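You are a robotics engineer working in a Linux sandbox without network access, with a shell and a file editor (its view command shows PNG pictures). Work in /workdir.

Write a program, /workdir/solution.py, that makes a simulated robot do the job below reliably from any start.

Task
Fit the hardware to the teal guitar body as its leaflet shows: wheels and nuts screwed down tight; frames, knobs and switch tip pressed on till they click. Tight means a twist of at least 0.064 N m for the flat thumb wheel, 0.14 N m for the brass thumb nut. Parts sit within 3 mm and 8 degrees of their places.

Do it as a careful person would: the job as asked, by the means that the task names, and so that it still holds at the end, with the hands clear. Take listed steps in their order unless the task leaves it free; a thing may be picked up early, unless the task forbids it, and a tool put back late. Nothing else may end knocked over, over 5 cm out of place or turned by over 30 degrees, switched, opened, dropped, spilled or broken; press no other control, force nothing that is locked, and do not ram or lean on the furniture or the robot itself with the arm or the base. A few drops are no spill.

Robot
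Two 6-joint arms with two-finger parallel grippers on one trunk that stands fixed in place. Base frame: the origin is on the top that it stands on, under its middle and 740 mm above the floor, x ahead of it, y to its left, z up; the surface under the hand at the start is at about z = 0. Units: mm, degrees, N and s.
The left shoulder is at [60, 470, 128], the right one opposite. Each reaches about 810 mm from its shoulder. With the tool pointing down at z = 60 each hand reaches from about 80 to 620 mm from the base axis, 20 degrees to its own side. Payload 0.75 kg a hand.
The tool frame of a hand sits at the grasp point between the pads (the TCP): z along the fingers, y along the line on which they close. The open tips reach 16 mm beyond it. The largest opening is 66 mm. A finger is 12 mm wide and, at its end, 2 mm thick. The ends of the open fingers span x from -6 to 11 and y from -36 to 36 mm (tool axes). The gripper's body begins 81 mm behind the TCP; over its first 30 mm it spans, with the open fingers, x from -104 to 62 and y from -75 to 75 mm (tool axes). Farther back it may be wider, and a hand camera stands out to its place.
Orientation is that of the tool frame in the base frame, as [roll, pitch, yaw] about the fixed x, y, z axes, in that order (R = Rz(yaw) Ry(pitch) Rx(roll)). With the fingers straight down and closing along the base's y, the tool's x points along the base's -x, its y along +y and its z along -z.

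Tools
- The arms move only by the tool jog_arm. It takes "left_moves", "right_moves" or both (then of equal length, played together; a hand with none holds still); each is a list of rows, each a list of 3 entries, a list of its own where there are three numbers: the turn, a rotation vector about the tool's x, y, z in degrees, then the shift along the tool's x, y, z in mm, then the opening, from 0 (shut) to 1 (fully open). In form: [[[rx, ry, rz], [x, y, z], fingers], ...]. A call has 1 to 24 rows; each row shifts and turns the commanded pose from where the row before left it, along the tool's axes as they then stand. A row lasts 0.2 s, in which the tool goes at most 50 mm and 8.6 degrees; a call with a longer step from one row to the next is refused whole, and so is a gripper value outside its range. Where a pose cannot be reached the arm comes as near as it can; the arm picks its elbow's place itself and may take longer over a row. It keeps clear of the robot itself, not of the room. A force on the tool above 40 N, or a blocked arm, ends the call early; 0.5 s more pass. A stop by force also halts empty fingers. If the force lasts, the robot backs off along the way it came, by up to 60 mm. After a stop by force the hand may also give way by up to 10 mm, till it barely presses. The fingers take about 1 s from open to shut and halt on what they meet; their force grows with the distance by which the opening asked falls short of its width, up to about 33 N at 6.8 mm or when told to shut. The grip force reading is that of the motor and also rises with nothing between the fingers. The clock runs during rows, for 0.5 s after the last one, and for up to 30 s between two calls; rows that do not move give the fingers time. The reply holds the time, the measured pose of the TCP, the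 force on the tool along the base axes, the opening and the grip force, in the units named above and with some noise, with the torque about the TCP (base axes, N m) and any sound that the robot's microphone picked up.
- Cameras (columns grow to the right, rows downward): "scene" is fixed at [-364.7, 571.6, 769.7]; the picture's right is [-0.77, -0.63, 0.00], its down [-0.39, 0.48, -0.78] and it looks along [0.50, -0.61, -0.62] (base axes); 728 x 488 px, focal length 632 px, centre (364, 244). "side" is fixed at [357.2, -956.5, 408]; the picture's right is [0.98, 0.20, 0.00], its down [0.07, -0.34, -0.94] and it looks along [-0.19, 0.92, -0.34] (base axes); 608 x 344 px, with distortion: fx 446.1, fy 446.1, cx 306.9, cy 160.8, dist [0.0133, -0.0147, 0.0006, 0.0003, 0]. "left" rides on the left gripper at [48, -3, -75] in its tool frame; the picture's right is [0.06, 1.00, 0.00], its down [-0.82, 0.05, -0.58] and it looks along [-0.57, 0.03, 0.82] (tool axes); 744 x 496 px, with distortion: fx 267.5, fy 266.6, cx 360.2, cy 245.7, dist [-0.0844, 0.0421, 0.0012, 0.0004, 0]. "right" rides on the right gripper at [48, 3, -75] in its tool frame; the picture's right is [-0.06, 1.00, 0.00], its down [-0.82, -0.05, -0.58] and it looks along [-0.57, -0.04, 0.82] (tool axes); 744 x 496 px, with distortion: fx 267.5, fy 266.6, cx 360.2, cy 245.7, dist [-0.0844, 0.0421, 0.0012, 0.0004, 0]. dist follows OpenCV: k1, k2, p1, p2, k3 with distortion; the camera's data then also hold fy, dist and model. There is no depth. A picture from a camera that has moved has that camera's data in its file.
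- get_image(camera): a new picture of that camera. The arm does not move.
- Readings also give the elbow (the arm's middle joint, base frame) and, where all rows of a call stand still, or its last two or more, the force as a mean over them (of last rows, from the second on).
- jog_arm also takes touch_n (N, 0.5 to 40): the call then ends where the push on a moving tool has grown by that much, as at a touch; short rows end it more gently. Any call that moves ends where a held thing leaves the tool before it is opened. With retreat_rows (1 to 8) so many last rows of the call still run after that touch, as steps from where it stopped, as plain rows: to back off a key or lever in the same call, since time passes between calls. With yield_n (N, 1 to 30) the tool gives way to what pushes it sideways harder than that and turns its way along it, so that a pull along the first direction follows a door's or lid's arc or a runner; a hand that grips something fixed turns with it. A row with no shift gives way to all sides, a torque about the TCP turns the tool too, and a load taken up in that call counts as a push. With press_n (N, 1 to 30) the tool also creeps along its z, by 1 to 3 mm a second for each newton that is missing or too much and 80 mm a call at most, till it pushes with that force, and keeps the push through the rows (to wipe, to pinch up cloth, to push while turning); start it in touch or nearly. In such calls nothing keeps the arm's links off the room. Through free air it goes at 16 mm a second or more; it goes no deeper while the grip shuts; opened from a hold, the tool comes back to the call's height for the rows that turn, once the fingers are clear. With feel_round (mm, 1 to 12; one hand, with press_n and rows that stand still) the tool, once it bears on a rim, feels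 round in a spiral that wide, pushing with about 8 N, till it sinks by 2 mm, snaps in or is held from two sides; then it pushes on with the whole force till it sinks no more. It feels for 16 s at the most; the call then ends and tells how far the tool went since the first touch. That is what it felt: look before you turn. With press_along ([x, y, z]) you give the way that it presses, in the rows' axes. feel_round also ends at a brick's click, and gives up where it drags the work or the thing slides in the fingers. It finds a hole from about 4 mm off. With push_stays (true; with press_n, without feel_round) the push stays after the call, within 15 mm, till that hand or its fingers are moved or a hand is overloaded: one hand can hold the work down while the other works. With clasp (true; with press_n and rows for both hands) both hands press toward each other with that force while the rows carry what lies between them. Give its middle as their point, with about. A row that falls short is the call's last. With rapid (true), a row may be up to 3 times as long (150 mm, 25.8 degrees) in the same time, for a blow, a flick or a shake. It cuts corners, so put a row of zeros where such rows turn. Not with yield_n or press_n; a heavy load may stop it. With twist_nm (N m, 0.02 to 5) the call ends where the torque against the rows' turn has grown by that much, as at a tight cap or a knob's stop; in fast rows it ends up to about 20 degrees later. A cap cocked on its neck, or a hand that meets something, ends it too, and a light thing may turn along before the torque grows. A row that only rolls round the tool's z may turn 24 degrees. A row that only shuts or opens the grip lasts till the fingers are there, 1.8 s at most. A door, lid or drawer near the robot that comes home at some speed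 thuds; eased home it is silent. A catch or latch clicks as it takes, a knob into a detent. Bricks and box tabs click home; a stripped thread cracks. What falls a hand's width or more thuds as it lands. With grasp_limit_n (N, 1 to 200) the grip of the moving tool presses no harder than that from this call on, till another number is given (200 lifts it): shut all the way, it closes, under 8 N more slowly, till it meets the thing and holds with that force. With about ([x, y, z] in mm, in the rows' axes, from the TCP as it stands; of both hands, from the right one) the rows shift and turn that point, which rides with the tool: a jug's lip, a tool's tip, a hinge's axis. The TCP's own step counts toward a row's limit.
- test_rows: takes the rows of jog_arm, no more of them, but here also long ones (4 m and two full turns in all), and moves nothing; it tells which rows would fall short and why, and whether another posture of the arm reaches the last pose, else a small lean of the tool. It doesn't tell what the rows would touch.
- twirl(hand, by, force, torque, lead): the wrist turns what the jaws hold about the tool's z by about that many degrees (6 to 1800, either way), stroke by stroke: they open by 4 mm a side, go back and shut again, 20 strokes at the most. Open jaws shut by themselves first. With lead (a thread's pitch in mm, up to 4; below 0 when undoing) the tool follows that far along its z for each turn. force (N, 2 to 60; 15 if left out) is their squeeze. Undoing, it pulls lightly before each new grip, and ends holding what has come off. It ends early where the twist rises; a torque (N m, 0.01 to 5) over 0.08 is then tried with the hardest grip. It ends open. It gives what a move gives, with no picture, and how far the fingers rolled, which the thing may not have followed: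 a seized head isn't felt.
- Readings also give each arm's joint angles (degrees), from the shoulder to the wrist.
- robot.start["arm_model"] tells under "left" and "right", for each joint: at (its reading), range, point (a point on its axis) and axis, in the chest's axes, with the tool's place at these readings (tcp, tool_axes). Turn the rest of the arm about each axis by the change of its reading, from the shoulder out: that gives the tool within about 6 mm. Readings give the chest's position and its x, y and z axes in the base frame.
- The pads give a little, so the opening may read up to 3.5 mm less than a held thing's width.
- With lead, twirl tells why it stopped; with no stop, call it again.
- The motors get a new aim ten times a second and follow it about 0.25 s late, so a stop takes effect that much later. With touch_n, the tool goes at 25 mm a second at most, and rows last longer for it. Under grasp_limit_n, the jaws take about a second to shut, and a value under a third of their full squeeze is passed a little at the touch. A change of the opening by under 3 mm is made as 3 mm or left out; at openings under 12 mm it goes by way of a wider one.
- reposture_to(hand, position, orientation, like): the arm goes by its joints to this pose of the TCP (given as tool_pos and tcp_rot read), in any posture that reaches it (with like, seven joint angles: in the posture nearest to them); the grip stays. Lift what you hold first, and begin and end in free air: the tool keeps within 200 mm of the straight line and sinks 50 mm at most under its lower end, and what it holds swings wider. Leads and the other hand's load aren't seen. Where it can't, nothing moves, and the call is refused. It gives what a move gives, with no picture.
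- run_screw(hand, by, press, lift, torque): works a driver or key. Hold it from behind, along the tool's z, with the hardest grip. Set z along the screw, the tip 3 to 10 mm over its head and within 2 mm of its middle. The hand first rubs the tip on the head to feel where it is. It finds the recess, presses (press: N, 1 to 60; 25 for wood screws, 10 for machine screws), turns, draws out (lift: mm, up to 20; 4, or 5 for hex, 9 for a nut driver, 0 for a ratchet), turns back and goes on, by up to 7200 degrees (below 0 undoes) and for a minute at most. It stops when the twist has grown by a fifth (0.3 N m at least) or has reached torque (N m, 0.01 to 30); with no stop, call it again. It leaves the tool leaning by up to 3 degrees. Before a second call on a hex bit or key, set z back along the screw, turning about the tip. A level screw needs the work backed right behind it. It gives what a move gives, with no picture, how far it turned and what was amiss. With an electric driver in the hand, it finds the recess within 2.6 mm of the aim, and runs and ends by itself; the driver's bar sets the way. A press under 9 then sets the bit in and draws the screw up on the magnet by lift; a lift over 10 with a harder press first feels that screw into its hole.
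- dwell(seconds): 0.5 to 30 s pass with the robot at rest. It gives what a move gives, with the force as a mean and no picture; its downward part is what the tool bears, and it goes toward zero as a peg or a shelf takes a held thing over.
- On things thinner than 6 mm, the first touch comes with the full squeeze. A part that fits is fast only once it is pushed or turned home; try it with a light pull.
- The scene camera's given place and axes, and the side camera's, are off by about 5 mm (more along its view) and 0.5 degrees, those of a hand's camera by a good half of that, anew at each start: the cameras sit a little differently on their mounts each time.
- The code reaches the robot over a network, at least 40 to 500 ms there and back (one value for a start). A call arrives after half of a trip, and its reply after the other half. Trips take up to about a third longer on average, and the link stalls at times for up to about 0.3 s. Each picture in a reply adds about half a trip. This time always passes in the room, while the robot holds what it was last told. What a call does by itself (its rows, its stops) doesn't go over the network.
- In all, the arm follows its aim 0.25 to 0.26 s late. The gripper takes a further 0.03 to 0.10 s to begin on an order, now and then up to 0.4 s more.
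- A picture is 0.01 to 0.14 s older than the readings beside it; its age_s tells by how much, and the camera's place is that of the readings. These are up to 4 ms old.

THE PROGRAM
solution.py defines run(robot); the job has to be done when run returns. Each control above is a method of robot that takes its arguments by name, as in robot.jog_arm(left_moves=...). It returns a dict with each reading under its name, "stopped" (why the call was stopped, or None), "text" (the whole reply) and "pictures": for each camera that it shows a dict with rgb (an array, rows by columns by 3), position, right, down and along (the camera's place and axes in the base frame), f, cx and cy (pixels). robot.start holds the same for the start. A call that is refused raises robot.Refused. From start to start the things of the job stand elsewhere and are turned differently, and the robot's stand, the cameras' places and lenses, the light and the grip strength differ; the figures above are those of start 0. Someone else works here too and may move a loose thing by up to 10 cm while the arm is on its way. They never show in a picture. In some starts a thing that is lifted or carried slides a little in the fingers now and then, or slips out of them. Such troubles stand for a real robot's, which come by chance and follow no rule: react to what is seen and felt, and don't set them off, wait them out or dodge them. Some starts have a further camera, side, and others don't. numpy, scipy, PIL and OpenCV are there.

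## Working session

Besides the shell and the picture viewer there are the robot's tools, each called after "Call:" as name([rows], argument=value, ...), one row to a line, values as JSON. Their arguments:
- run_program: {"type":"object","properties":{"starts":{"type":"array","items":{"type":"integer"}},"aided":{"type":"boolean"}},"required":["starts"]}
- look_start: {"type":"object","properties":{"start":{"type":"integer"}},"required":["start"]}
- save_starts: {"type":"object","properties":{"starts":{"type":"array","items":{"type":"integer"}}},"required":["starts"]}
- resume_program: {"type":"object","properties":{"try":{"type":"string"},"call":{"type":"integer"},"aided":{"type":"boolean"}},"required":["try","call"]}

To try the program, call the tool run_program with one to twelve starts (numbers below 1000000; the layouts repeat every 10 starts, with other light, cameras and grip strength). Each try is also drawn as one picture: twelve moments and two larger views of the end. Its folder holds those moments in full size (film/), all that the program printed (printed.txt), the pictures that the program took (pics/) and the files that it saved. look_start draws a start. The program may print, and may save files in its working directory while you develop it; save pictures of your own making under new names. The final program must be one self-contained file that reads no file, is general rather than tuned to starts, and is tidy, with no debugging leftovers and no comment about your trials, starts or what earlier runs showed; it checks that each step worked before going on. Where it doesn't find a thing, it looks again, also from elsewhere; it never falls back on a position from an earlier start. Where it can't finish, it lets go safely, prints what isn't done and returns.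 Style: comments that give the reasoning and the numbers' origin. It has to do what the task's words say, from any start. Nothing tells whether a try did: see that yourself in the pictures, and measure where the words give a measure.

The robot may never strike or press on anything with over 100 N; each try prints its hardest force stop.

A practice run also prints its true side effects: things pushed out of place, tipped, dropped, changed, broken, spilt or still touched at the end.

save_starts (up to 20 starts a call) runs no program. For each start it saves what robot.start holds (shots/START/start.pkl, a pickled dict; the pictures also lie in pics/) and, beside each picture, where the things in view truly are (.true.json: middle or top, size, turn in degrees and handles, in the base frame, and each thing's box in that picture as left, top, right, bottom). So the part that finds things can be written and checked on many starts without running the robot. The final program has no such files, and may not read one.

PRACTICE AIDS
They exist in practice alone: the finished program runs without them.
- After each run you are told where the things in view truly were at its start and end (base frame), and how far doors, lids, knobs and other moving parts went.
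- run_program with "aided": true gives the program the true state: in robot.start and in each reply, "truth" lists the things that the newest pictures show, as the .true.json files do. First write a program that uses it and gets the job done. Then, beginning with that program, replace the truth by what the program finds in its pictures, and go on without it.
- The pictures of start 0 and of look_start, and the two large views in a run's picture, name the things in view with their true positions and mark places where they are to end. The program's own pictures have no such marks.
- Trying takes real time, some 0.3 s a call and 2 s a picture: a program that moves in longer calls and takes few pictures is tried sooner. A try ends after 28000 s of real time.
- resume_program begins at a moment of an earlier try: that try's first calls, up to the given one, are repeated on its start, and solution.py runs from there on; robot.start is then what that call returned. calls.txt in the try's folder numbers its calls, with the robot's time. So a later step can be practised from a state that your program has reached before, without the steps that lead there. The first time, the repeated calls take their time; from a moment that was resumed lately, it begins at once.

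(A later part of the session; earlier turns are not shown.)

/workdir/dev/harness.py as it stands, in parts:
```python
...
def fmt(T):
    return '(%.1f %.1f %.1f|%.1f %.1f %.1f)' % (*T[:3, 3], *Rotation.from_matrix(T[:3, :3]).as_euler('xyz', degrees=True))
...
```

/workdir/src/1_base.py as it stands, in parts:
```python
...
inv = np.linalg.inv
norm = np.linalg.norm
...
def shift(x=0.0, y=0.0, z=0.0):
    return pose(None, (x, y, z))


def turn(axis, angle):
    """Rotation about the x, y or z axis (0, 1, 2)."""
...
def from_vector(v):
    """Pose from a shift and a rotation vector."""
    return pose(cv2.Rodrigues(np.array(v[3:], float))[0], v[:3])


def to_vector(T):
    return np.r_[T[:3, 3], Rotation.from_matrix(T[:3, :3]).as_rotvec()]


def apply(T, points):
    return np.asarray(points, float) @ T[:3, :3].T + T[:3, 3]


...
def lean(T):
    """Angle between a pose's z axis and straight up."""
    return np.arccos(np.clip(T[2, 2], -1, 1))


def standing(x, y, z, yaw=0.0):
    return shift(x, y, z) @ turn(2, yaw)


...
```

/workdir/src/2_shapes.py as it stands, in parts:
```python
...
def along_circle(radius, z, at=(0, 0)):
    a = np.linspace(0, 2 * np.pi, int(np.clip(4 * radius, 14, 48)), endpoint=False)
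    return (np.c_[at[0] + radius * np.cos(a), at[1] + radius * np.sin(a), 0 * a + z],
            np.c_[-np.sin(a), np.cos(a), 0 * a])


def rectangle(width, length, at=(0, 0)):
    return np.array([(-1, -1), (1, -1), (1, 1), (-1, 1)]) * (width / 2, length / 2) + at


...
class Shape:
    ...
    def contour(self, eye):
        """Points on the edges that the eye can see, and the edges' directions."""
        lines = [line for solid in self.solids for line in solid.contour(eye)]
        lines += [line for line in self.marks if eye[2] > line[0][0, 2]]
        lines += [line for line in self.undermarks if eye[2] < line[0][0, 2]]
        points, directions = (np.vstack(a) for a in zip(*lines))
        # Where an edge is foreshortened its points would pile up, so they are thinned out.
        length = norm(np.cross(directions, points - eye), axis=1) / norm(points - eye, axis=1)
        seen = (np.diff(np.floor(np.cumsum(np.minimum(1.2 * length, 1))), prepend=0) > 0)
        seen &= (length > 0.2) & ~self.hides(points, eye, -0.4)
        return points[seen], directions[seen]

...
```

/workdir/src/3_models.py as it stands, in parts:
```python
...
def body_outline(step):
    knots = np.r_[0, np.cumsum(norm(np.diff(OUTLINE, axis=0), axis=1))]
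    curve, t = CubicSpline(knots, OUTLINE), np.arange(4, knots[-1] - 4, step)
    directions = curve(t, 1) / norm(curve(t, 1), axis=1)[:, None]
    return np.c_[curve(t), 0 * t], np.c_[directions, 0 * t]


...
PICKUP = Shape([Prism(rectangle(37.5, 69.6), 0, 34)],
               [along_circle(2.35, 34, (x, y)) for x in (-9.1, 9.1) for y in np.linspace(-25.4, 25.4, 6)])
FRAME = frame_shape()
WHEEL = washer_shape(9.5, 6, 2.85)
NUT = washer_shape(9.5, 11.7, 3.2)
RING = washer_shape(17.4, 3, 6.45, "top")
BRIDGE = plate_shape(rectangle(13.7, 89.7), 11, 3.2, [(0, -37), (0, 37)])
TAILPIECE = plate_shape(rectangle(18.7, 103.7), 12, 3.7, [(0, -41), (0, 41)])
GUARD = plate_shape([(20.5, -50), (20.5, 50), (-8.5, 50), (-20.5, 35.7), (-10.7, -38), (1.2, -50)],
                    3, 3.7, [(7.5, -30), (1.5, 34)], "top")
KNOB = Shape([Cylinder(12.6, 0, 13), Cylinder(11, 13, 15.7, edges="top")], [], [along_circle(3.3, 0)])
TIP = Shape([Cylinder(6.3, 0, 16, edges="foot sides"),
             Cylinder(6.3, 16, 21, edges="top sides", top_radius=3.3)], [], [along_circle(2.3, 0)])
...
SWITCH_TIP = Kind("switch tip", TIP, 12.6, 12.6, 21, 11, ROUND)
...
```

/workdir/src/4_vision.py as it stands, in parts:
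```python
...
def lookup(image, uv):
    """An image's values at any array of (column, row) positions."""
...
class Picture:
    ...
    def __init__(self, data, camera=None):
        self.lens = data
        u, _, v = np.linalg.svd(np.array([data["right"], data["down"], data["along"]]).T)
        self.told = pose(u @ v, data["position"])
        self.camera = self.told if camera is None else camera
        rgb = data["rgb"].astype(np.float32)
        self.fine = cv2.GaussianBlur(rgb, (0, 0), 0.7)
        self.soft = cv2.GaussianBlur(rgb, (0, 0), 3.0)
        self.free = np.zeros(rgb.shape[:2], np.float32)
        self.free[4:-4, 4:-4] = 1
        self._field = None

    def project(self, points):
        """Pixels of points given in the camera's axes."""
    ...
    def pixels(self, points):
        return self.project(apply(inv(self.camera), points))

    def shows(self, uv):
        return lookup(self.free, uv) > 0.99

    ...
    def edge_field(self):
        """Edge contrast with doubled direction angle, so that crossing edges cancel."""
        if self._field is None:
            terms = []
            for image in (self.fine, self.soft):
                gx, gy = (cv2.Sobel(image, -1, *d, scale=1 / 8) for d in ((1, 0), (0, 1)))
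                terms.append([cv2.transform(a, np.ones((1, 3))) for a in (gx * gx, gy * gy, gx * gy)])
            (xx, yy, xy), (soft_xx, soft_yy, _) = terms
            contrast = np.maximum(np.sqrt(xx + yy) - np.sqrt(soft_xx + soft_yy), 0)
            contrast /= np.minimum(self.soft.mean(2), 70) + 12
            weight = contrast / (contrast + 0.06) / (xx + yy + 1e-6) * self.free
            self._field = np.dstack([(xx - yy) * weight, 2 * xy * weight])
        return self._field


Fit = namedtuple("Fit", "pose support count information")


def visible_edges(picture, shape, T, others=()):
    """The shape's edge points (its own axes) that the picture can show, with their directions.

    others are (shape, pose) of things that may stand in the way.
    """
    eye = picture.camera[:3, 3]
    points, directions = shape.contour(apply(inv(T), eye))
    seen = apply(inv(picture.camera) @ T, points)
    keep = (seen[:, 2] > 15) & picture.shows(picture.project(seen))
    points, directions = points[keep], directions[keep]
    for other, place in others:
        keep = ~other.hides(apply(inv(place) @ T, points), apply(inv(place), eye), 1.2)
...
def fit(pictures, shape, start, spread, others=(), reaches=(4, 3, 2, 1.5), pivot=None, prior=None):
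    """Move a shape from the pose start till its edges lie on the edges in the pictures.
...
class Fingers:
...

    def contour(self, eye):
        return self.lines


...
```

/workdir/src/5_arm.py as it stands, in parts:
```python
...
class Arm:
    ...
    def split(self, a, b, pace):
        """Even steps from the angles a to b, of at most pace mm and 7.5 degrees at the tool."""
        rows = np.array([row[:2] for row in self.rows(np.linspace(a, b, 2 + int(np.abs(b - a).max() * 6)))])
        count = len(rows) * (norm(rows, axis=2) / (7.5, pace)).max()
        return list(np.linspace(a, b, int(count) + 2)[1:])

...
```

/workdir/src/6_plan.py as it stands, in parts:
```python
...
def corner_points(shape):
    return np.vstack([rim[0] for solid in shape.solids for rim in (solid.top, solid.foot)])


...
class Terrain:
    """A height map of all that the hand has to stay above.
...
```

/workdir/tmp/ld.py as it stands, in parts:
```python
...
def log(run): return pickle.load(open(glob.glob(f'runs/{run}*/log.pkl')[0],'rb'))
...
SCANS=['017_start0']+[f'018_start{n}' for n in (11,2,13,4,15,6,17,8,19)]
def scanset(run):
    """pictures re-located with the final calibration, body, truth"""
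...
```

View /workdir/tmp/a.png

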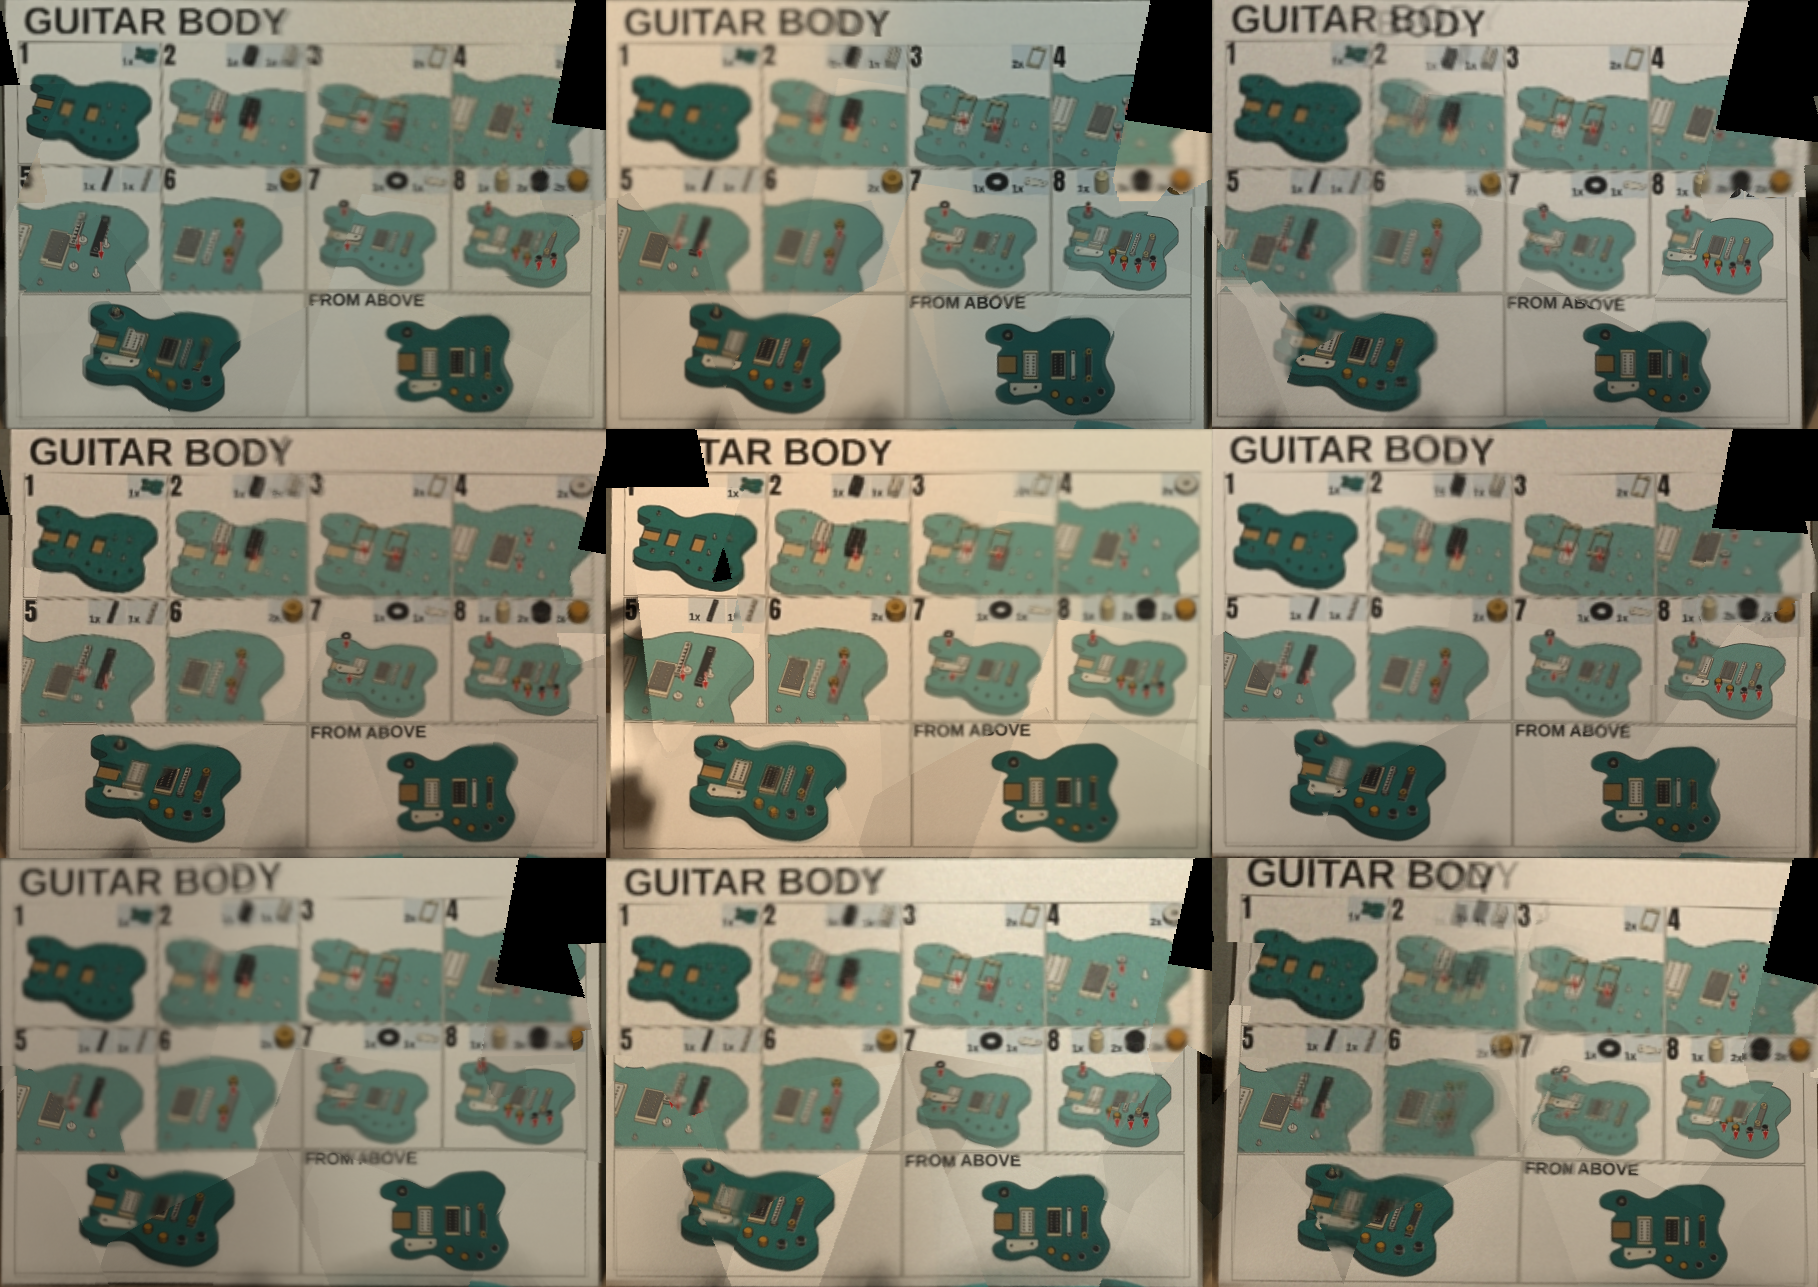

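```bash
cd /workdir; sed -i 's/^CARD_WIDTH, CARD_LENGTH, CARD_SLOPE = .*/CARD_WIDTH, CARD_LENGTH, CARD_SLOPE = 420, 304, 60 * DEG/' src/3_models.py
python3 - <<'E'
s=open('/workdir/src/4_vision.py').read()
s=s.replace('''            self._field = np.dstack([(xx - yy) * weight, 2 * xy * weight])
        return self._field
''','''            self._field = np.dstack([(xx - yy) * weight, 2 * xy * weight])
        return self._field

    def edge_rays(self):
        """For each pixel on an edge: the rays to its two ends (camera axes), and its strength."""
        if self._rays is None:
            field = self.edge_field()
            strength, angle = norm(field, axis=2), np.arctan2(field[..., 1], field[..., 0]) / 2
            slopes = [(3000 * strength * f(angle)).astype(np.int16) for f in (np.cos, np.sin)]
            at = np.nonzero(cv2.Canny(*slopes, 600, 1000, L2gradient=True))
            half = 0.5 * np.c_[-np.sin(angle[at]), np.cos(angle[at])]
            uv = np.stack([np.c_[at[1], at[0]] + side * half for side in (-1, 1)], 1)
            lens = self.lens
            matrix = np.array([[lens["f"], 0, lens["cx"]], [0, lens["fy"], lens["cy"]], [0, 0, 1]])
            rays = cv2.undistortPoints(uv.reshape(-1, 1, 2), matrix, np.array(lens["dist"], float))
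            self._rays = np.dstack([rays.reshape(-1, 2, 2), np.ones((len(uv), 2))]), strength[at]
        return self._rays
''').replace("        self._field = None\n","        self._field = self._rays = None\n")
open('/workdir/src/4_vision.py','w').write(s)
E
cat > src/7_find.py <<'E'


# ---------------------------------------------------------------- finding the parts

class Mosaic:
    """The edges of many pictures, laid into a plan of the bench at any height.

    Only edges that truly lie at that height fall on the same spot in all the pictures.
    """

    CELL, BLUR = 1.5, 1.6
    SLANT = 1.2   # tangent of the steepest slant at which a picture is still used

    def __init__(self, pictures):
        self.pictures = pictures
        eyes = np.array([picture.camera[:3, 3] for picture in pictures])
        self.corner = (eyes[:, :2] - eyes[:, 2:]).min(0).clip((-100, -560), None)
        far = (eyes[:, :2] + eyes[:, 2:]).max(0).clip(None, (720, 560))
        self.size = tuple(((far - self.corner) / self.CELL).astype(int))
        cells = np.stack(np.meshgrid(*[np.arange(2, n, 4) for n in self.size], indexing="ij"), -1)
        points = np.dstack([self.corner + cells * self.CELL, np.full(cells.shape[:2], 15)])
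        views = sum(picture.shows(picture.pixels(points)) & self.steep(points - picture.camera[:3, 3])
                    for picture in pictures)
        self.views = cv2.resize(views.astype(np.float32), self.size[::-1]).clip(1, None)

    def steep(self, rays):
        return norm(rays[..., :2], axis=-1) < -self.SLANT * rays[..., 2]

    def draw(self, points, steps, weights, size):
        """Two planes with the length of the edges in each cell, by their doubled direction angle."""
        cells = np.round(points / self.CELL).astype(int)
        inside = np.all((cells >= 0) & (cells < size), axis=1)
        values = (weights * (steps @ (1, 1j)) ** 2 / (norm(steps, axis=1) + 1e-9))[inside]
        index = np.ravel_multi_index(cells[inside].T, size)
        return [np.bincount(index, part, np.prod(size)).reshape(size).astype(np.float32)
                for part in (values.real, values.imag)]

    def plan(self, height):
        ends, weights = [], []
        for picture in self.pictures:
            rays, strength = picture.edge_rays()
            rays, eye = rays @ picture.camera[:3, :3].T, picture.camera[:3, 3]
            steep = self.steep(rays[:, 0])
            ends.append(eye[:2] + rays[steep, :, :2] / rays[steep, :, 2:] * (height - eye[2]))
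            weights.append(strength[steep])
        ends = np.vstack(ends) - self.corner
        planes = self.draw(ends.mean(1), ends[:, 1] - ends[:, 0], np.concatenate(weights), self.size)
        return [cv2.GaussianBlur(plane / self.views, (0, 0), self.BLUR / self.CELL) for plane in planes]

    def matches(self, shape, rest, period, allowed, count):
        """The poses at which a shape, lying as in rest but shifted and turned, fits the edges best."""
        points, directions = shape.contour(apply(inv(rest), (0, 0, 1e4)))
        points, directions = apply(rest, points), directions @ rest[:3, :3].T
        height = np.percentile(points[:, 2], 70)
        top = np.abs(points[:, 2] - height) < 6.5 - 3 * (lean(rest) < 0.1)
        points, directions = points[top], directions[top]
        radius = norm(points[:, :2], axis=1).max()
        half = int(radius / self.CELL) + 2
        planes, yaws = self.plan(height), np.arange(0, max(period, 1e-3), min(3.5 / radius, 0.26))
        best, best_yaw = np.zeros(self.size, np.float32), np.zeros(self.size, np.float32)
        for yaw in yaws:
            pattern = self.draw(apply(turn(2, yaw), points)[:, :2] + half * self.CELL,
                                apply(turn(2, yaw), directions)[:, :2], 1 / len(points), (2 * half + 1,) * 2)
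            score = sum(cv2.filter2D(a, -1, b, borderType=cv2.BORDER_CONSTANT) for a, b in zip(planes, pattern))
            best_yaw[score > best] = yaw
            best = np.maximum(best, score)
        peaks = np.argwhere((best == cv2.dilate(best, np.ones((9, 9)))) & (best > 0.08))
        peaks = peaks[allowed(self.corner + peaks * self.CELL)]
        peaks = peaks[np.argsort(-best[tuple(peaks.T)])[:count]]
        return [(best[tuple(peak)], standing(*(self.corner + peak * self.CELL), 0, best_yaw[tuple(peak)]) @ rest) for peak in peaks]
E
cat > tmp/t5.py <<'E'
exec(open('tmp/ld.py').read())
LY=lambda k: shift(z=k.width/2)@turn(0,np.pi/2)@shift(z=-k.height/2)
HYP=[('pickup',PICKUP,shift(),np.pi),('frame',FRAME,shift(),np.pi),('tailpiece',TAILPIECE,shift(),np.pi),('bridge',BRIDGE,shift(),np.pi),('pickguard',GUARD,shift(z=14),2*np.pi),('ring',RING,shift(z=14),0),('wheel',WHEEL,shift(z=12),0),('nut',NUT,shift(),0),('nut',NUT,shift(z=6),0),('knob',KNOB,shift(),0),('tip',TIP,LY(SWITCH_TIP),2*np.pi)]
out={}
for run in SCANS[:int(sys.argv[1])]:
    P,B,T,arms=scanset(run); t=time.time(); M=Mosaic([p for p in P if p.tag=='scan'])
    ring=apply(B,body_outline(6)[0])[:,:2].astype(np.float32)
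    allowed=lambda xy: np.array([cv2.pointPolygonTest(ring,(float(x),float(y)),False)<0 and -500<y<440 and not(x>540 and abs(y)<170) for x,y in xy],bool)
    line=run+' '
    for name,shape,rest,per in HYP:
        line+=f' | {name}'
        for sc,X in M.matches(shape,rest,per,allowed,6 if name=='knob' else 4):
            tt=min(T,key=lambda t:norm(np.array(t['centre'][:2])-X[:2,3])); d=norm(np.array(tt['centre'][:2])-X[:2,3])
            line+=' %.0f%s'%(sc*100,'*' if name in tt['name'].split()[-1] and d<15 else tt['name'].split()[-1][0] if d<25 else '')
    print(line,round(time.time()-t,1))
pl=M.plan(12); cv2.imwrite('tmp/a.png',cv2.resize((np.hypot(*pl)*600).clip(0,255).astype(np.uint8)[::-1,::-1],None,fx=2,fy=2))
E
python3 tmp/t5.py 10
```

```text
017_start0  | pickup 22* 22* 15* 14* | frame 54* 46* 27 26 | tailpiece 42* 28t 23 23 | bridge 35* 27 26 24 | pickguard 42* 28 23 23f | ring 34* 21k 18 15k | wheel 37n 35* 34* 28n | nut 40* 30* 29w 27w | nut 38* 35w 35w 29* | knob 47* 46* 45* 41* 30w 27n | tip 34 32 30 29b 8.6
018_start11  | pickup 27* 18* 16* 16* | frame 66* 50* 26 24 | tailpiece 36* 24 24 23 | bridge 38* 31* 30* 28f | pickguard 43* 24 23 23 | ring 34* 18 14k 14 | wheel 30* 28* 21k 21n | nut 33* 30w 28* 26w | nut 31w 29w 21k 21* | knob 41* 36* 32* 26w 25w 25* | tip 33 33 30 29 9.6
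018_start2  | pickup 18* 17* 11* 11* | frame 52* 49* 26 24 | tailpiece 40* 32 31 30 | bridge 40* 29 28* 27 | pickguard 38* 23 23 22 | ring 33* 18k 17 16k | wheel 35* 35* 30n 25k | nut 44* 37* 31w 26w | nut 36w 35w 31* 25k | knob 52* 40* 40* 39* 29w 29w | tip 36 33 31 31b 8.9
018_start13  | pickup 14f 13* 11 11* | frame 39* 38* 26 24 | tailpiece 41* 30 29 27 | bridge 35* 32 29 27 | pickguard 30* 24 23 22 | ring 29* 17k 16k 15 | wheel 35n 31* 31* 23n | nut 46* 38* 28w 28w | nut 37* 33w 32w 23* | knob 38* 36* 35* 33n 29w 26w | tip 35 32 29 28 9.6
018_start4  | pickup 18* 17* 12f 11* | frame 61* 47* 26 25 | tailpiece 32* 27 26 26 | bridge 38* 30* 26 26 | pickguard 40* 25f 25f 24 | ring 34* 16k 16 16k | wheel 34* 33n 31* 29n | nut 39* 26w 24* 24w | nut 34w 34* 30w 30* | knob 49* 40* 40* 40* 29n 28w | tip 32 32 31 31b 9.6
018_start15  | pickup 21* 17* 16f 11p | frame 58* 49* 37* 27 | tailpiece 41* 26 26 24 | bridge 40* 30 29* 27 | pickguard 40* 27f 26f 22 | ring 39* 19k 17k 17 | wheel 32* 31* 25n 23k | nut 29* 25w 25w 23* | nut 33w 31w 25* 23k | knob 47* 45* 37* 34* 29w 28w | tip 39 30 29 29b 8.9
018_start6  | pickup 20* 19* 13p 12* | frame 66* 61* 25 25 | tailpiece 34* 27 26 25 | bridge 43* 35b 31 30 | pickguard 48* 23 22 22 | ring 35* 18 17k 16k | wheel 30* 29* 26k 25k | nut 32* 29w 28* 28w | nut 31w 29w 26k 25k | knob 49* 46* 41* 38* 26w 24w | tip 38 34 34 33 9.5
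018_start17  | pickup 21* 17* 12* 11 | frame 44* 43* 27 26 | tailpiece 37* 23 22 22p | bridge 37* 28b 25 25 | pickguard 37* 23 23 22 | ring 26* 17k 16 15k | wheel 32* 31* 30n 25k | nut 34* 30* 26w 24w | nut 32w 31* 31w 25k | knob 47* 41* 31* 30* 27w 26n | tip 38 28 27b 26 8.3
018_start8  | pickup 20* 18* 12* 12 | frame 46* 44* 27 24 | tailpiece 51* 28 28 25 | bridge 37* 29* 27 27 | pickguard 41* 26 25 24 | ring 33* 19k 17 16k | wheel 33n 30* 28* 28n | nut 37* 27* 24 24 | nut 33* 30w 29* 28w | knob 49* 48* 41* 40* 27n 26w | tip 41 31 30b 30 10.2
018_start19  | pickup 18* 16* 12 11f | frame 45* 44* 25 25 | tailpiece 40* 26 25 25 | bridge 39* 31* 28 28 | pickguard 37* 30 29 29 | ring 33* 17k 16k 15 | wheel 39n 34* 32* 26k | nut 36* 33* 30w 27w | nut 40* 35w 33w 27k | knob 51* 43* 41* 40* 33n 29w | tip 35 34b 33 33b 9.8
```

View /workdir/tmp/a.png

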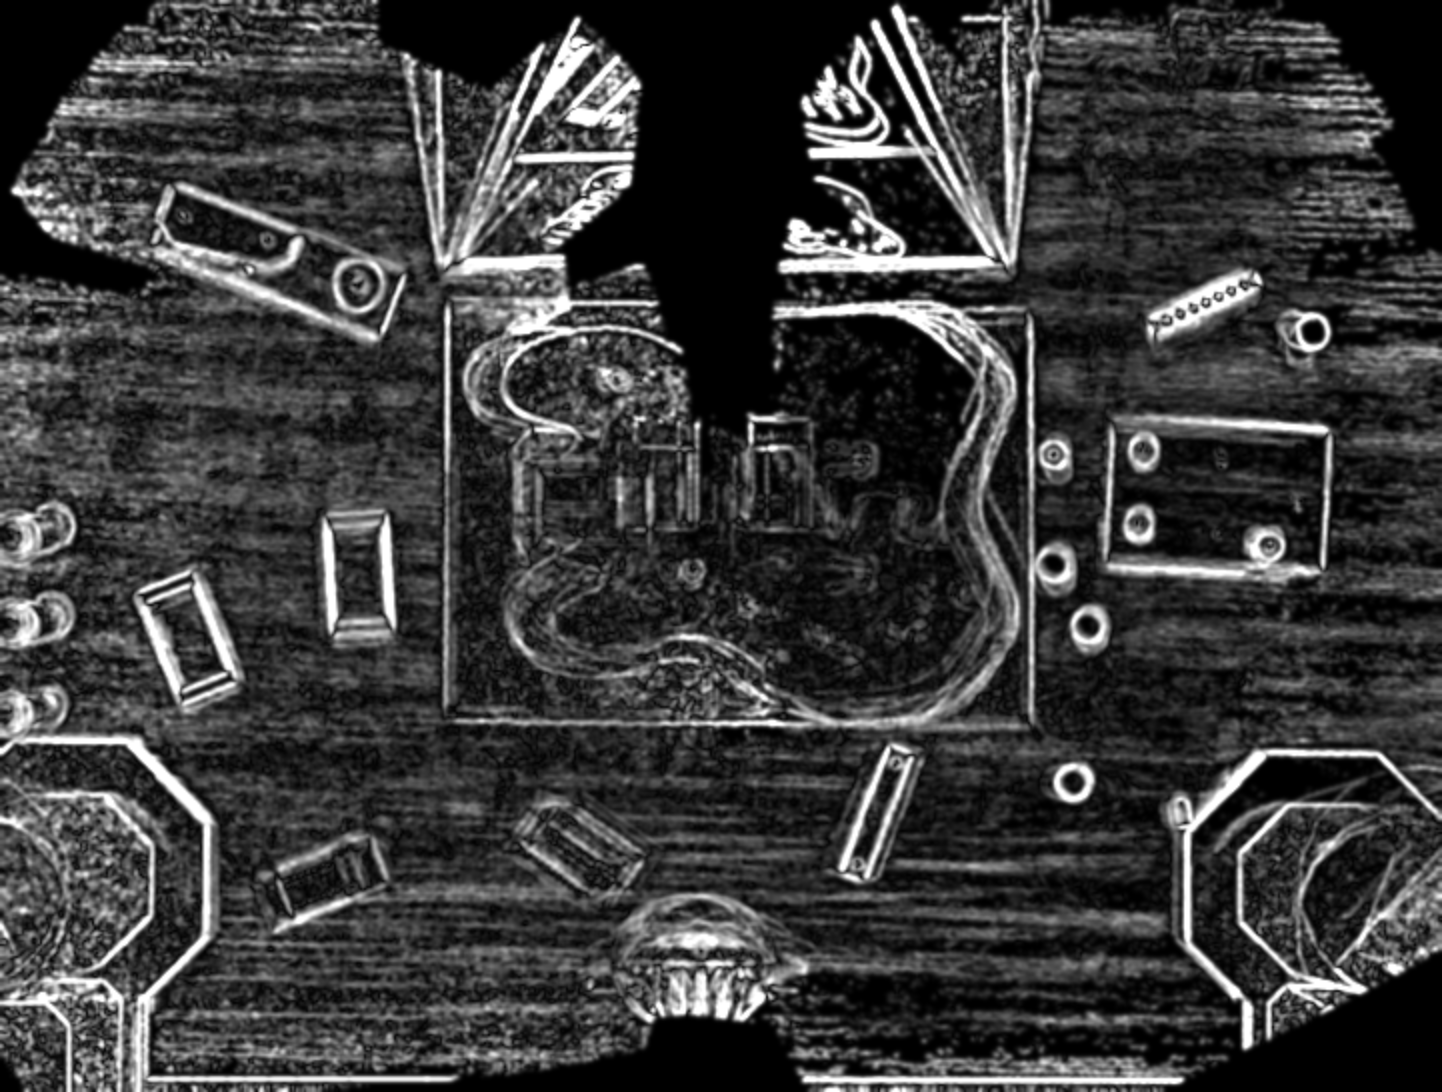

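```bash
cd /workdir; python3 - <<'E'
s=open('/workdir/src/4_vision.py').read()
s=s.replace("cv2.Canny(*slopes, 600, 1000, L2gradient=True)","cv2.Canny(*slopes, 950, 1300, L2gradient=True)")
open('/workdir/src/4_vision.py','w').write(s)
s=open('/workdir/src/2_shapes.py').read()
s=s.replace('''    def contour(self, eye):
        """Points on the edges that the eye can see, and the edges' directions."""''','''    def contour(self, eye, smallest=0):
        """Points on the edges that the eye can see, and the edges' directions."""''')
s=s.replace('''        points, directions = (np.vstack(a) for a in zip(*lines))
        # Where''','''        lines = [line for line in lines if len(line[0]) and np.ptp(line[0], axis=0).max() > smallest]
        points, directions = (np.vstack(a) for a in zip(*lines))
        # Where''')
open('/workdir/src/2_shapes.py','w').write(s)
s=open('/workdir/src/7_find.py').read()
s=s[:s.index('    def matches')]+'''    def matches(self, shape, rest, period, allowed, count):
        """The poses at which a shape, lying as in rest but shifted and turned, fits the edges best."""
        points, directions = shape.contour(apply(inv(rest), (0, 0, 1e4)), smallest=8)
        points, directions = apply(rest, points), directions @ rest[:3, :3].T
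        height = np.percentile(points[:, 2], 60)
        top = np.abs(points[:, 2] - height) < (3.5 if lean(rest) < 0.1 else 9)
        points, directions = points[top], directions[top]
        across = points[:, :2] / np.abs(points[:, :2]).max(0)
        sides = np.eye(4)[np.c_[across, -across].argmax(1)]
        radius = norm(points[:, :2], axis=1).max()
        half, planes, found = int(radius / self.CELL) + 2, self.plan(height), []
        for yaw in np.arange(0, max(period, 1e-3), min(3.5 / radius, 0.26)):
            at, along = (apply(turn(2, yaw), a)[:, :2] for a in (points, directions))
            pattern = self.draw(at + half * self.CELL, along, 1 / len(at), (2 * half + 1,) * 2)
            score = sum(cv2.filter2D(a, -1, b, borderType=cv2.BORDER_CONSTANT) for a, b in zip(planes, pattern))
            peaks = np.argwhere((score > 0.1) & (score >= 0.9 * cv2.dilate(score, np.ones((5, 5)))))
            peaks = peaks[allowed(self.corner + peaks * self.CELL)]
            # One long edge can outdo a small part, so the two weakest of its four sides count.
            wanted = (along @ (1, 1j)) ** 2
            uv = (peaks[:, None] + at / self.CELL)[..., ::-1]
            each = lookup(planes[0], uv) * wanted.real + lookup(planes[1], uv) * wanted.imag
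            merit = np.sort(each @ sides / sides.sum(0).clip(1), axis=1)[:, :2].mean(1)
            found += [(merit[i], self.corner + peaks[i] * self.CELL, yaw) for i in np.argsort(-merit)[:200]]
        chosen = []
        for merit, at, yaw in sorted(found, key=lambda f: -f[0]):
            if len(chosen) < count and all(norm(at - T[:2, 3] + rest[:2, 3]) > 9 for T in chosen):
                chosen.append(standing(*at, 0, yaw) @ rest)
        return chosen


def shown(picture, shape, T):
    """The share of a shape's edges that a picture can show."""
    points = shape.contour(apply(inv(T), picture.camera[:3, 3]))[0]
    seen = apply(inv(picture.camera) @ T, points)
    return np.mean((seen[:, 2] > 15) & picture.shows(picture.project(seen)))


def appraise(pictures, shape, T, others=()):
    """Fit a shape in each of the nearest pictures that show it: its pose, mean support and the fits."""
    middle = apply(T, corner_points(shape).mean(0))
    near = sorted(pictures, key=lambda picture: norm(picture.camera[:3, 3] - middle))[:8]
    fits = [(picture, fit([picture], shape, T, (2, 2, 0.7, 0.01, 0.01, 0.07), others,
                          (3, 2, 1.5), pivot=shift(*middle)))
            for picture in [picture for picture in near if shown(picture, shape, T) > 0.75][:4]]
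    if not fits:
        return T, 0.0, []
    weights = np.array([f.support for _, f in fits]) + 1e-3
    step = np.average([to_vector(inv(T) @ f.pose) for _, f in fits], 0, weights ** 4)
    return T @ from_vector(step), weights.mean(), fits


def tint(picture, shape, T):
    """The colour of a shape's walls and top: the logarithms of its brightness and blue over red."""
    eye = apply(inv(T), picture.camera[:3, 3])
    rims = corner_points(shape)
    middle = rims.mean(0)
    inside = middle + (rims - middle) * 0.75
    rgb = lookup(picture.fine, picture.pixels(apply(T, inside[picture.shows(picture.pixels(apply(T, inside)))])))
    around = apply(T, middle) + along_circle(norm(rims - middle, axis=1).max() + 12, 0)[0]
    uv = picture.pixels(around)
    wood = np.median(lookup(picture.fine, uv[picture.shows(uv)]), 0) + 3
    rgb = np.log((rgb + 3) / wood)
    return np.percentile(rgb.mean(1), 35), np.median(rgb[:, 2] - rgb[:, 0])
'''
s=s.replace('''        return [cv2.GaussianBlur(plane / self.views, (0, 0), self.BLUR / self.CELL) for plane in planes]''','''        planes = [cv2.GaussianBlur(plane / self.views, (0, 0), self.BLUR / self.CELL) for plane in planes]
        return [plane / (np.hypot(*planes) / 0.4).clip(1) for plane in planes]''')
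open('/workdir/src/7_find.py','w').write(s)
E
cat > tmp/t5.py <<'E'
exec(open('tmp/ld.py').read())
LY=lambda k: shift(z=k.width/2)@turn(0,np.pi/2)@shift(z=-k.height/2)
HYP=[('pickup',PICKUP,shift(),np.pi),('frame',FRAME,shift(),np.pi),('tailpiece',TAILPIECE,shift(),np.pi),('bridge',BRIDGE,shift(),np.pi),('pickguard',GUARD,shift(z=14),2*np.pi),('ring',RING,shift(z=14),0),('wheel',WHEEL,shift(z=12),0),('nut',NUT,shift(),0),('nut',NUT,shift(z=6),0),('knob',KNOB,shift(),0),('tip',TIP,LY(SWITCH_TIP),2*np.pi)]
def one(run):
    cv2.setNumThreads(1)
    P,B,T,arms=scanset(run); t=time.time(); P=[p for p in P if p.tag=='scan']; M=Mosaic(P); res=[]
    ter=Terrain([(42,apply(B,body_outline(6)[0])[:,:2]),(50,rectangle(300,380,(690,0))),(50,rectangle(1000,400,(300,650)))]+[(20,along_circle(100,0,(60,y))[0][:,:2]) for y in(-470,470)])
    allowed=lambda xy: ter.near[tuple(ter.cells(xy).T)]==0
    for name,shape,rest,per in HYP:
        for X in M.matches(shape,rest,per,allowed,7 if name=='knob' else 5):
            X,sup,fits=appraise(P,shape,X)
            tt=min(T,key=lambda t:norm(np.array(t['centre'][:2])-X[:2,3])); d=norm(np.array(tt['centre'][:2])-X[:2,3])
            res.append((run,name,X,sup,len(fits),tt['name'] if d<22 else '',d,np.array([tint(p,shape,f.pose) for p,f in fits])))
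    return res,time.time()-t
if __name__=='__main__':
    from multiprocessing import Pool
    R=Pool(2).map(one,SCANS); pickle.dump(R,open('tmp/found.pkl','wb')); print([round(r[1]) for r in R])
    R=[x for r in R for x in r[0]]
    for name in dict.fromkeys(h[0] for h in HYP):
        ok=sorted(round(x[3]*100) for x in R if x[1]==name and x[5].endswith(name) and x[6]<14); bad=sorted(((round(x[3]*100),x[5].split()[-1][:2] if x[5] else '') for x in R if x[1]==name and not(x[5].endswith(name) and x[6]<14)),reverse=True)
        print(name,len(ok),ok[:12],'BAD',' '.join(f'{a}{b}' for a,b in bad[:14]))
    for run in SCANS: print(run,[(fmt(x[2]),round(x[3],2),x[4],np.median(x[7],0)) for x in sorted(R,key=lambda x:-x[3]) if x[0]==run and x[1]=='tip' and not x[5]][:2])
E
python3 tmp/t5.py
```

```text
[10, 10, 10, 11, 10, 11, 11, 10, 10, 10]
pickup 20 [54, 65, 77, 77, 77, 79, 81, 82, 83, 86, 87, 88] BAD 40 40 37fr 36fr 35 34fr 33fr 33fr 33fr 32fr 32fr 32fr 31fr 31fr
frame 47 [51, 55, 57, 59, 59, 62, 62, 62, 63, 64, 64, 65] BAD 75fr 62fr 61fr
tailpiece 12 [26, 27, 86, 88, 88, 89, 91, 93, 93, 94, 94, 95] BAD 63 62 55 47br 44br 40pi 39pi 39br 38pi 38pi 38pi 38pi 37pi 36
bridge 10 [72, 76, 76, 81, 86, 86, 89, 90, 90, 91] BAD 64fr 59fr 55fr 54fr 53fr 52fr 50fr 47fr 45fr 45fr 45fr 44ta 44fr 44fr
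pickguard 14 [25, 27, 29, 31, 96, 99, 100, 100, 100, 100, 100, 100] BAD 66 56 54ta 48fr 46fr 45fr 44 43fr 42fr 41fr 41fr 41fr 40fr 39fr
ring 10 [84, 85, 85, 86, 88, 88, 91, 92, 93, 94] BAD 36nu 34kn 33wh 33kn 33kn 32wh 32nu 32kn 32kn 32kn 32kn 31kn 31kn 31kn
wheel 20 [81, 84, 85, 87, 88, 88, 88, 89, 89, 89, 90, 90] BAD 88nu 81nu 79nu 78nu 76nu 74nu 73nu 71nu 70nu 65nu 61nu 54nu 46kn 46kn
nut 30 [62, 64, 66, 72, 74, 76, 76, 79, 81, 82, 84, 90] BAD 90wh 88wh 87wh 87wh 87wh 87wh 87wh 86wh 86wh 86wh 85wh 84wh 84wh 83wh
knob 40 [55, 58, 63, 64, 66, 67, 68, 68, 70, 71, 72, 74] BAD 41wh 41wh 41nu 41 40wh 39wh 38wh 38wh 37wh 37wh 37wh 37wh 37wh 37wh
tip 0 [] BAD 82 79 79 75 75 73 72 72 72 72 72 72 71 71
017_start0 [('(486.2 -351.6 6.4|90.0 -0.0 91.0)', np.float64(0.79), 4, array([0.42, 0.53], dtype=float32)), ('(486.8 -351.6 6.4|90.0 -0.0 91.3)', np.float64(0.79), 4, array([0.41, 0.53], dtype=float32))]
018_start11 [('(585.7 -305.5 6.2|90.0 -0.0 -177.4)', np.float64(0.82), 4, array([-0.45,  0.16], dtype=float32)), ('(148.9 20.8 6.3|89.9 -0.0 -16.0)', np.float64(0.68), 4, array([0.44, 0.46], dtype=float32))]
018_start2 [('(114.2 -304.3 6.4|89.9 -0.0 -74.7)', np.float64(0.73), 4, array([0.48, 0.5 ], dtype=float32)), ('(113.9 -303.1 6.4|90.0 0.0 -65.5)', np.float64(0.72), 4, array([0.86, 0.48], dtype=float32))]
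018_start13 [('(486.6 -343.6 6.3|90.0 0.0 117.8)', np.float64(0.71), 4, array([0.47, 0.48], dtype=float32)), ('(486.9 -343.7 6.3|90.0 0.0 117.4)', np.float64(0.69), 4, array([0.47, 0.48], dtype=float32))]
018_start4 [('(334.2 -268.5 6.3|89.9 -0.0 -62.0)', np.float64(0.75), 4, array([0.75, 0.56], dtype=float32)), ('(254.4 -309.4 6.3|90.0 0.0 118.5)', np.float64(0.68), 4, array([0.52, 0.58], dtype=float32))]
018_start15 [('(110.9 -181.6 6.3|90.0 -0.0 151.4)', np.float64(0.67), 4, array([0.61, 0.57], dtype=float32)), ('(112.7 -180.5 6.4|90.0 0.0 163.4)', np.float64(0.65), 4, array([0.62, 0.53], dtype=float32))]
018_start6 [('(71.8 -169.0 6.3|90.0 -0.0 161.5)', np.float64(0.75), 4, array([0.64, 0.55], dtype=float32)), ('(71.2 -170.2 6.3|90.0 -0.0 160.8)', np.float64(0.72), 4, array([0.62, 0.56], dtype=float32))]
018_start17 [('(155.5 -249.3 6.2|90.0 -0.0 -124.1)', np.float64(0.72), 4, array([0.43, 0.25], dtype=float32)), ('(216.7 -273.8 6.3|89.9 0.0 86.6)', np.float64(0.67), 4, array([0.81, 0.5 ], dtype=float32))]
018_start8 [('(250.0 -401.4 6.4|89.9 -0.0 -15.4)', np.float64(0.67), 4, array([0.47, 0.52], dtype=float32)), ('(233.8 -489.9 6.3|90.0 0.0 165.8)', np.float64(0.56), 3, array([0.51, 0.51], dtype=float32))]
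018_start19 [('(474.2 -342.2 6.4|89.9 -0.0 17.8)', np.float64(0.69), 4, array([0.59, 0.54], dtype=float32)), ('(510.6 -424.5 6.3|90.0 0.0 -153.6)', np.float64(0.67), 4, array([0.44, 0.5 ], dtype=float32))]
```

```bash
cd /workdir; cat > tmp/t6.py <<'E'
exec(open('tmp/ld.py').read())
R=[x for r in pickle.load(open('tmp/found.pkl','rb')) for x in r[0]]
import collections
D=collections.defaultdict(list)
for x in R:
    if x[5].endswith(x[1]) and x[6]<14 and x[3]>.5: D[x[5]].append(x[7])
for k,v in D.items():
    m=np.array([np.median(a,0) for a in v]); al=np.vstack(v)
    print(f'{k:22s}',len(v),'bright',np.percentile(m[:,0],[0,50,100]),'blue',np.percentile(m[:,1],[0,50,100]),'single',al.min(0),al.max(0))
E
python3 tmp/t6.py
```

```text
silver pickup          10 bright [-0.13  0.54  0.92] blue [0.46 0.53 0.6 ] single [-0.7  0.4] [1.02 0.66]
black pickup           10 bright [-0.99 -0.49 -0.21] blue [0.4  0.43 0.47] single [-2.18  0.22] [-0.    0.54]
cream pickup frame     47 bright [-0.41 -0.16 -0.03] blue [-0.02  0.07  0.11] single [-1.31 -0.04] [0.08 0.19]
black tailpiece        10 bright [-1.46 -0.68 -0.55] blue [0.5  0.54 0.57] single [-1.74  0.42] [0.15 0.62]
silver bridge          10 bright [-0.09  0.4   0.96] blue [0.3  0.52 0.59] single [-0.52  0.09] [1.08 0.67]
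white pickguard        10 bright [0.64 0.69 0.75] blue [0.47 0.57 0.61] single [0.51 0.45] [0.91 0.72]
black switch ring      10 bright [-1.16 -0.7  -0.4 ] blue [0.48 0.51 0.57] single [-2.13  0.39] [-0.08  0.66]
flat thumb wheel       20 bright [0.25 0.36 0.61] blue [0.48 0.57 0.61] single [-0.59  0.43] [0.77 0.63]
brass thumb nut        30 bright [-0.93  0.19  0.63] blue [-0.93 -0.38  0.38] single [-1.21 -1.09] [0.87 0.52]
black guitar knob      20 bright [-1.03 -0.45 -0.08] blue [0.42 0.48 0.57] single [-2.27  0.37] [0.2 0.8]
gold guitar knob       20 bright [-0.29  0.16  0.3 ] blue [-1.13 -0.52 -0.15] single [-0.84 -1.17] [1.22 0.13]
```

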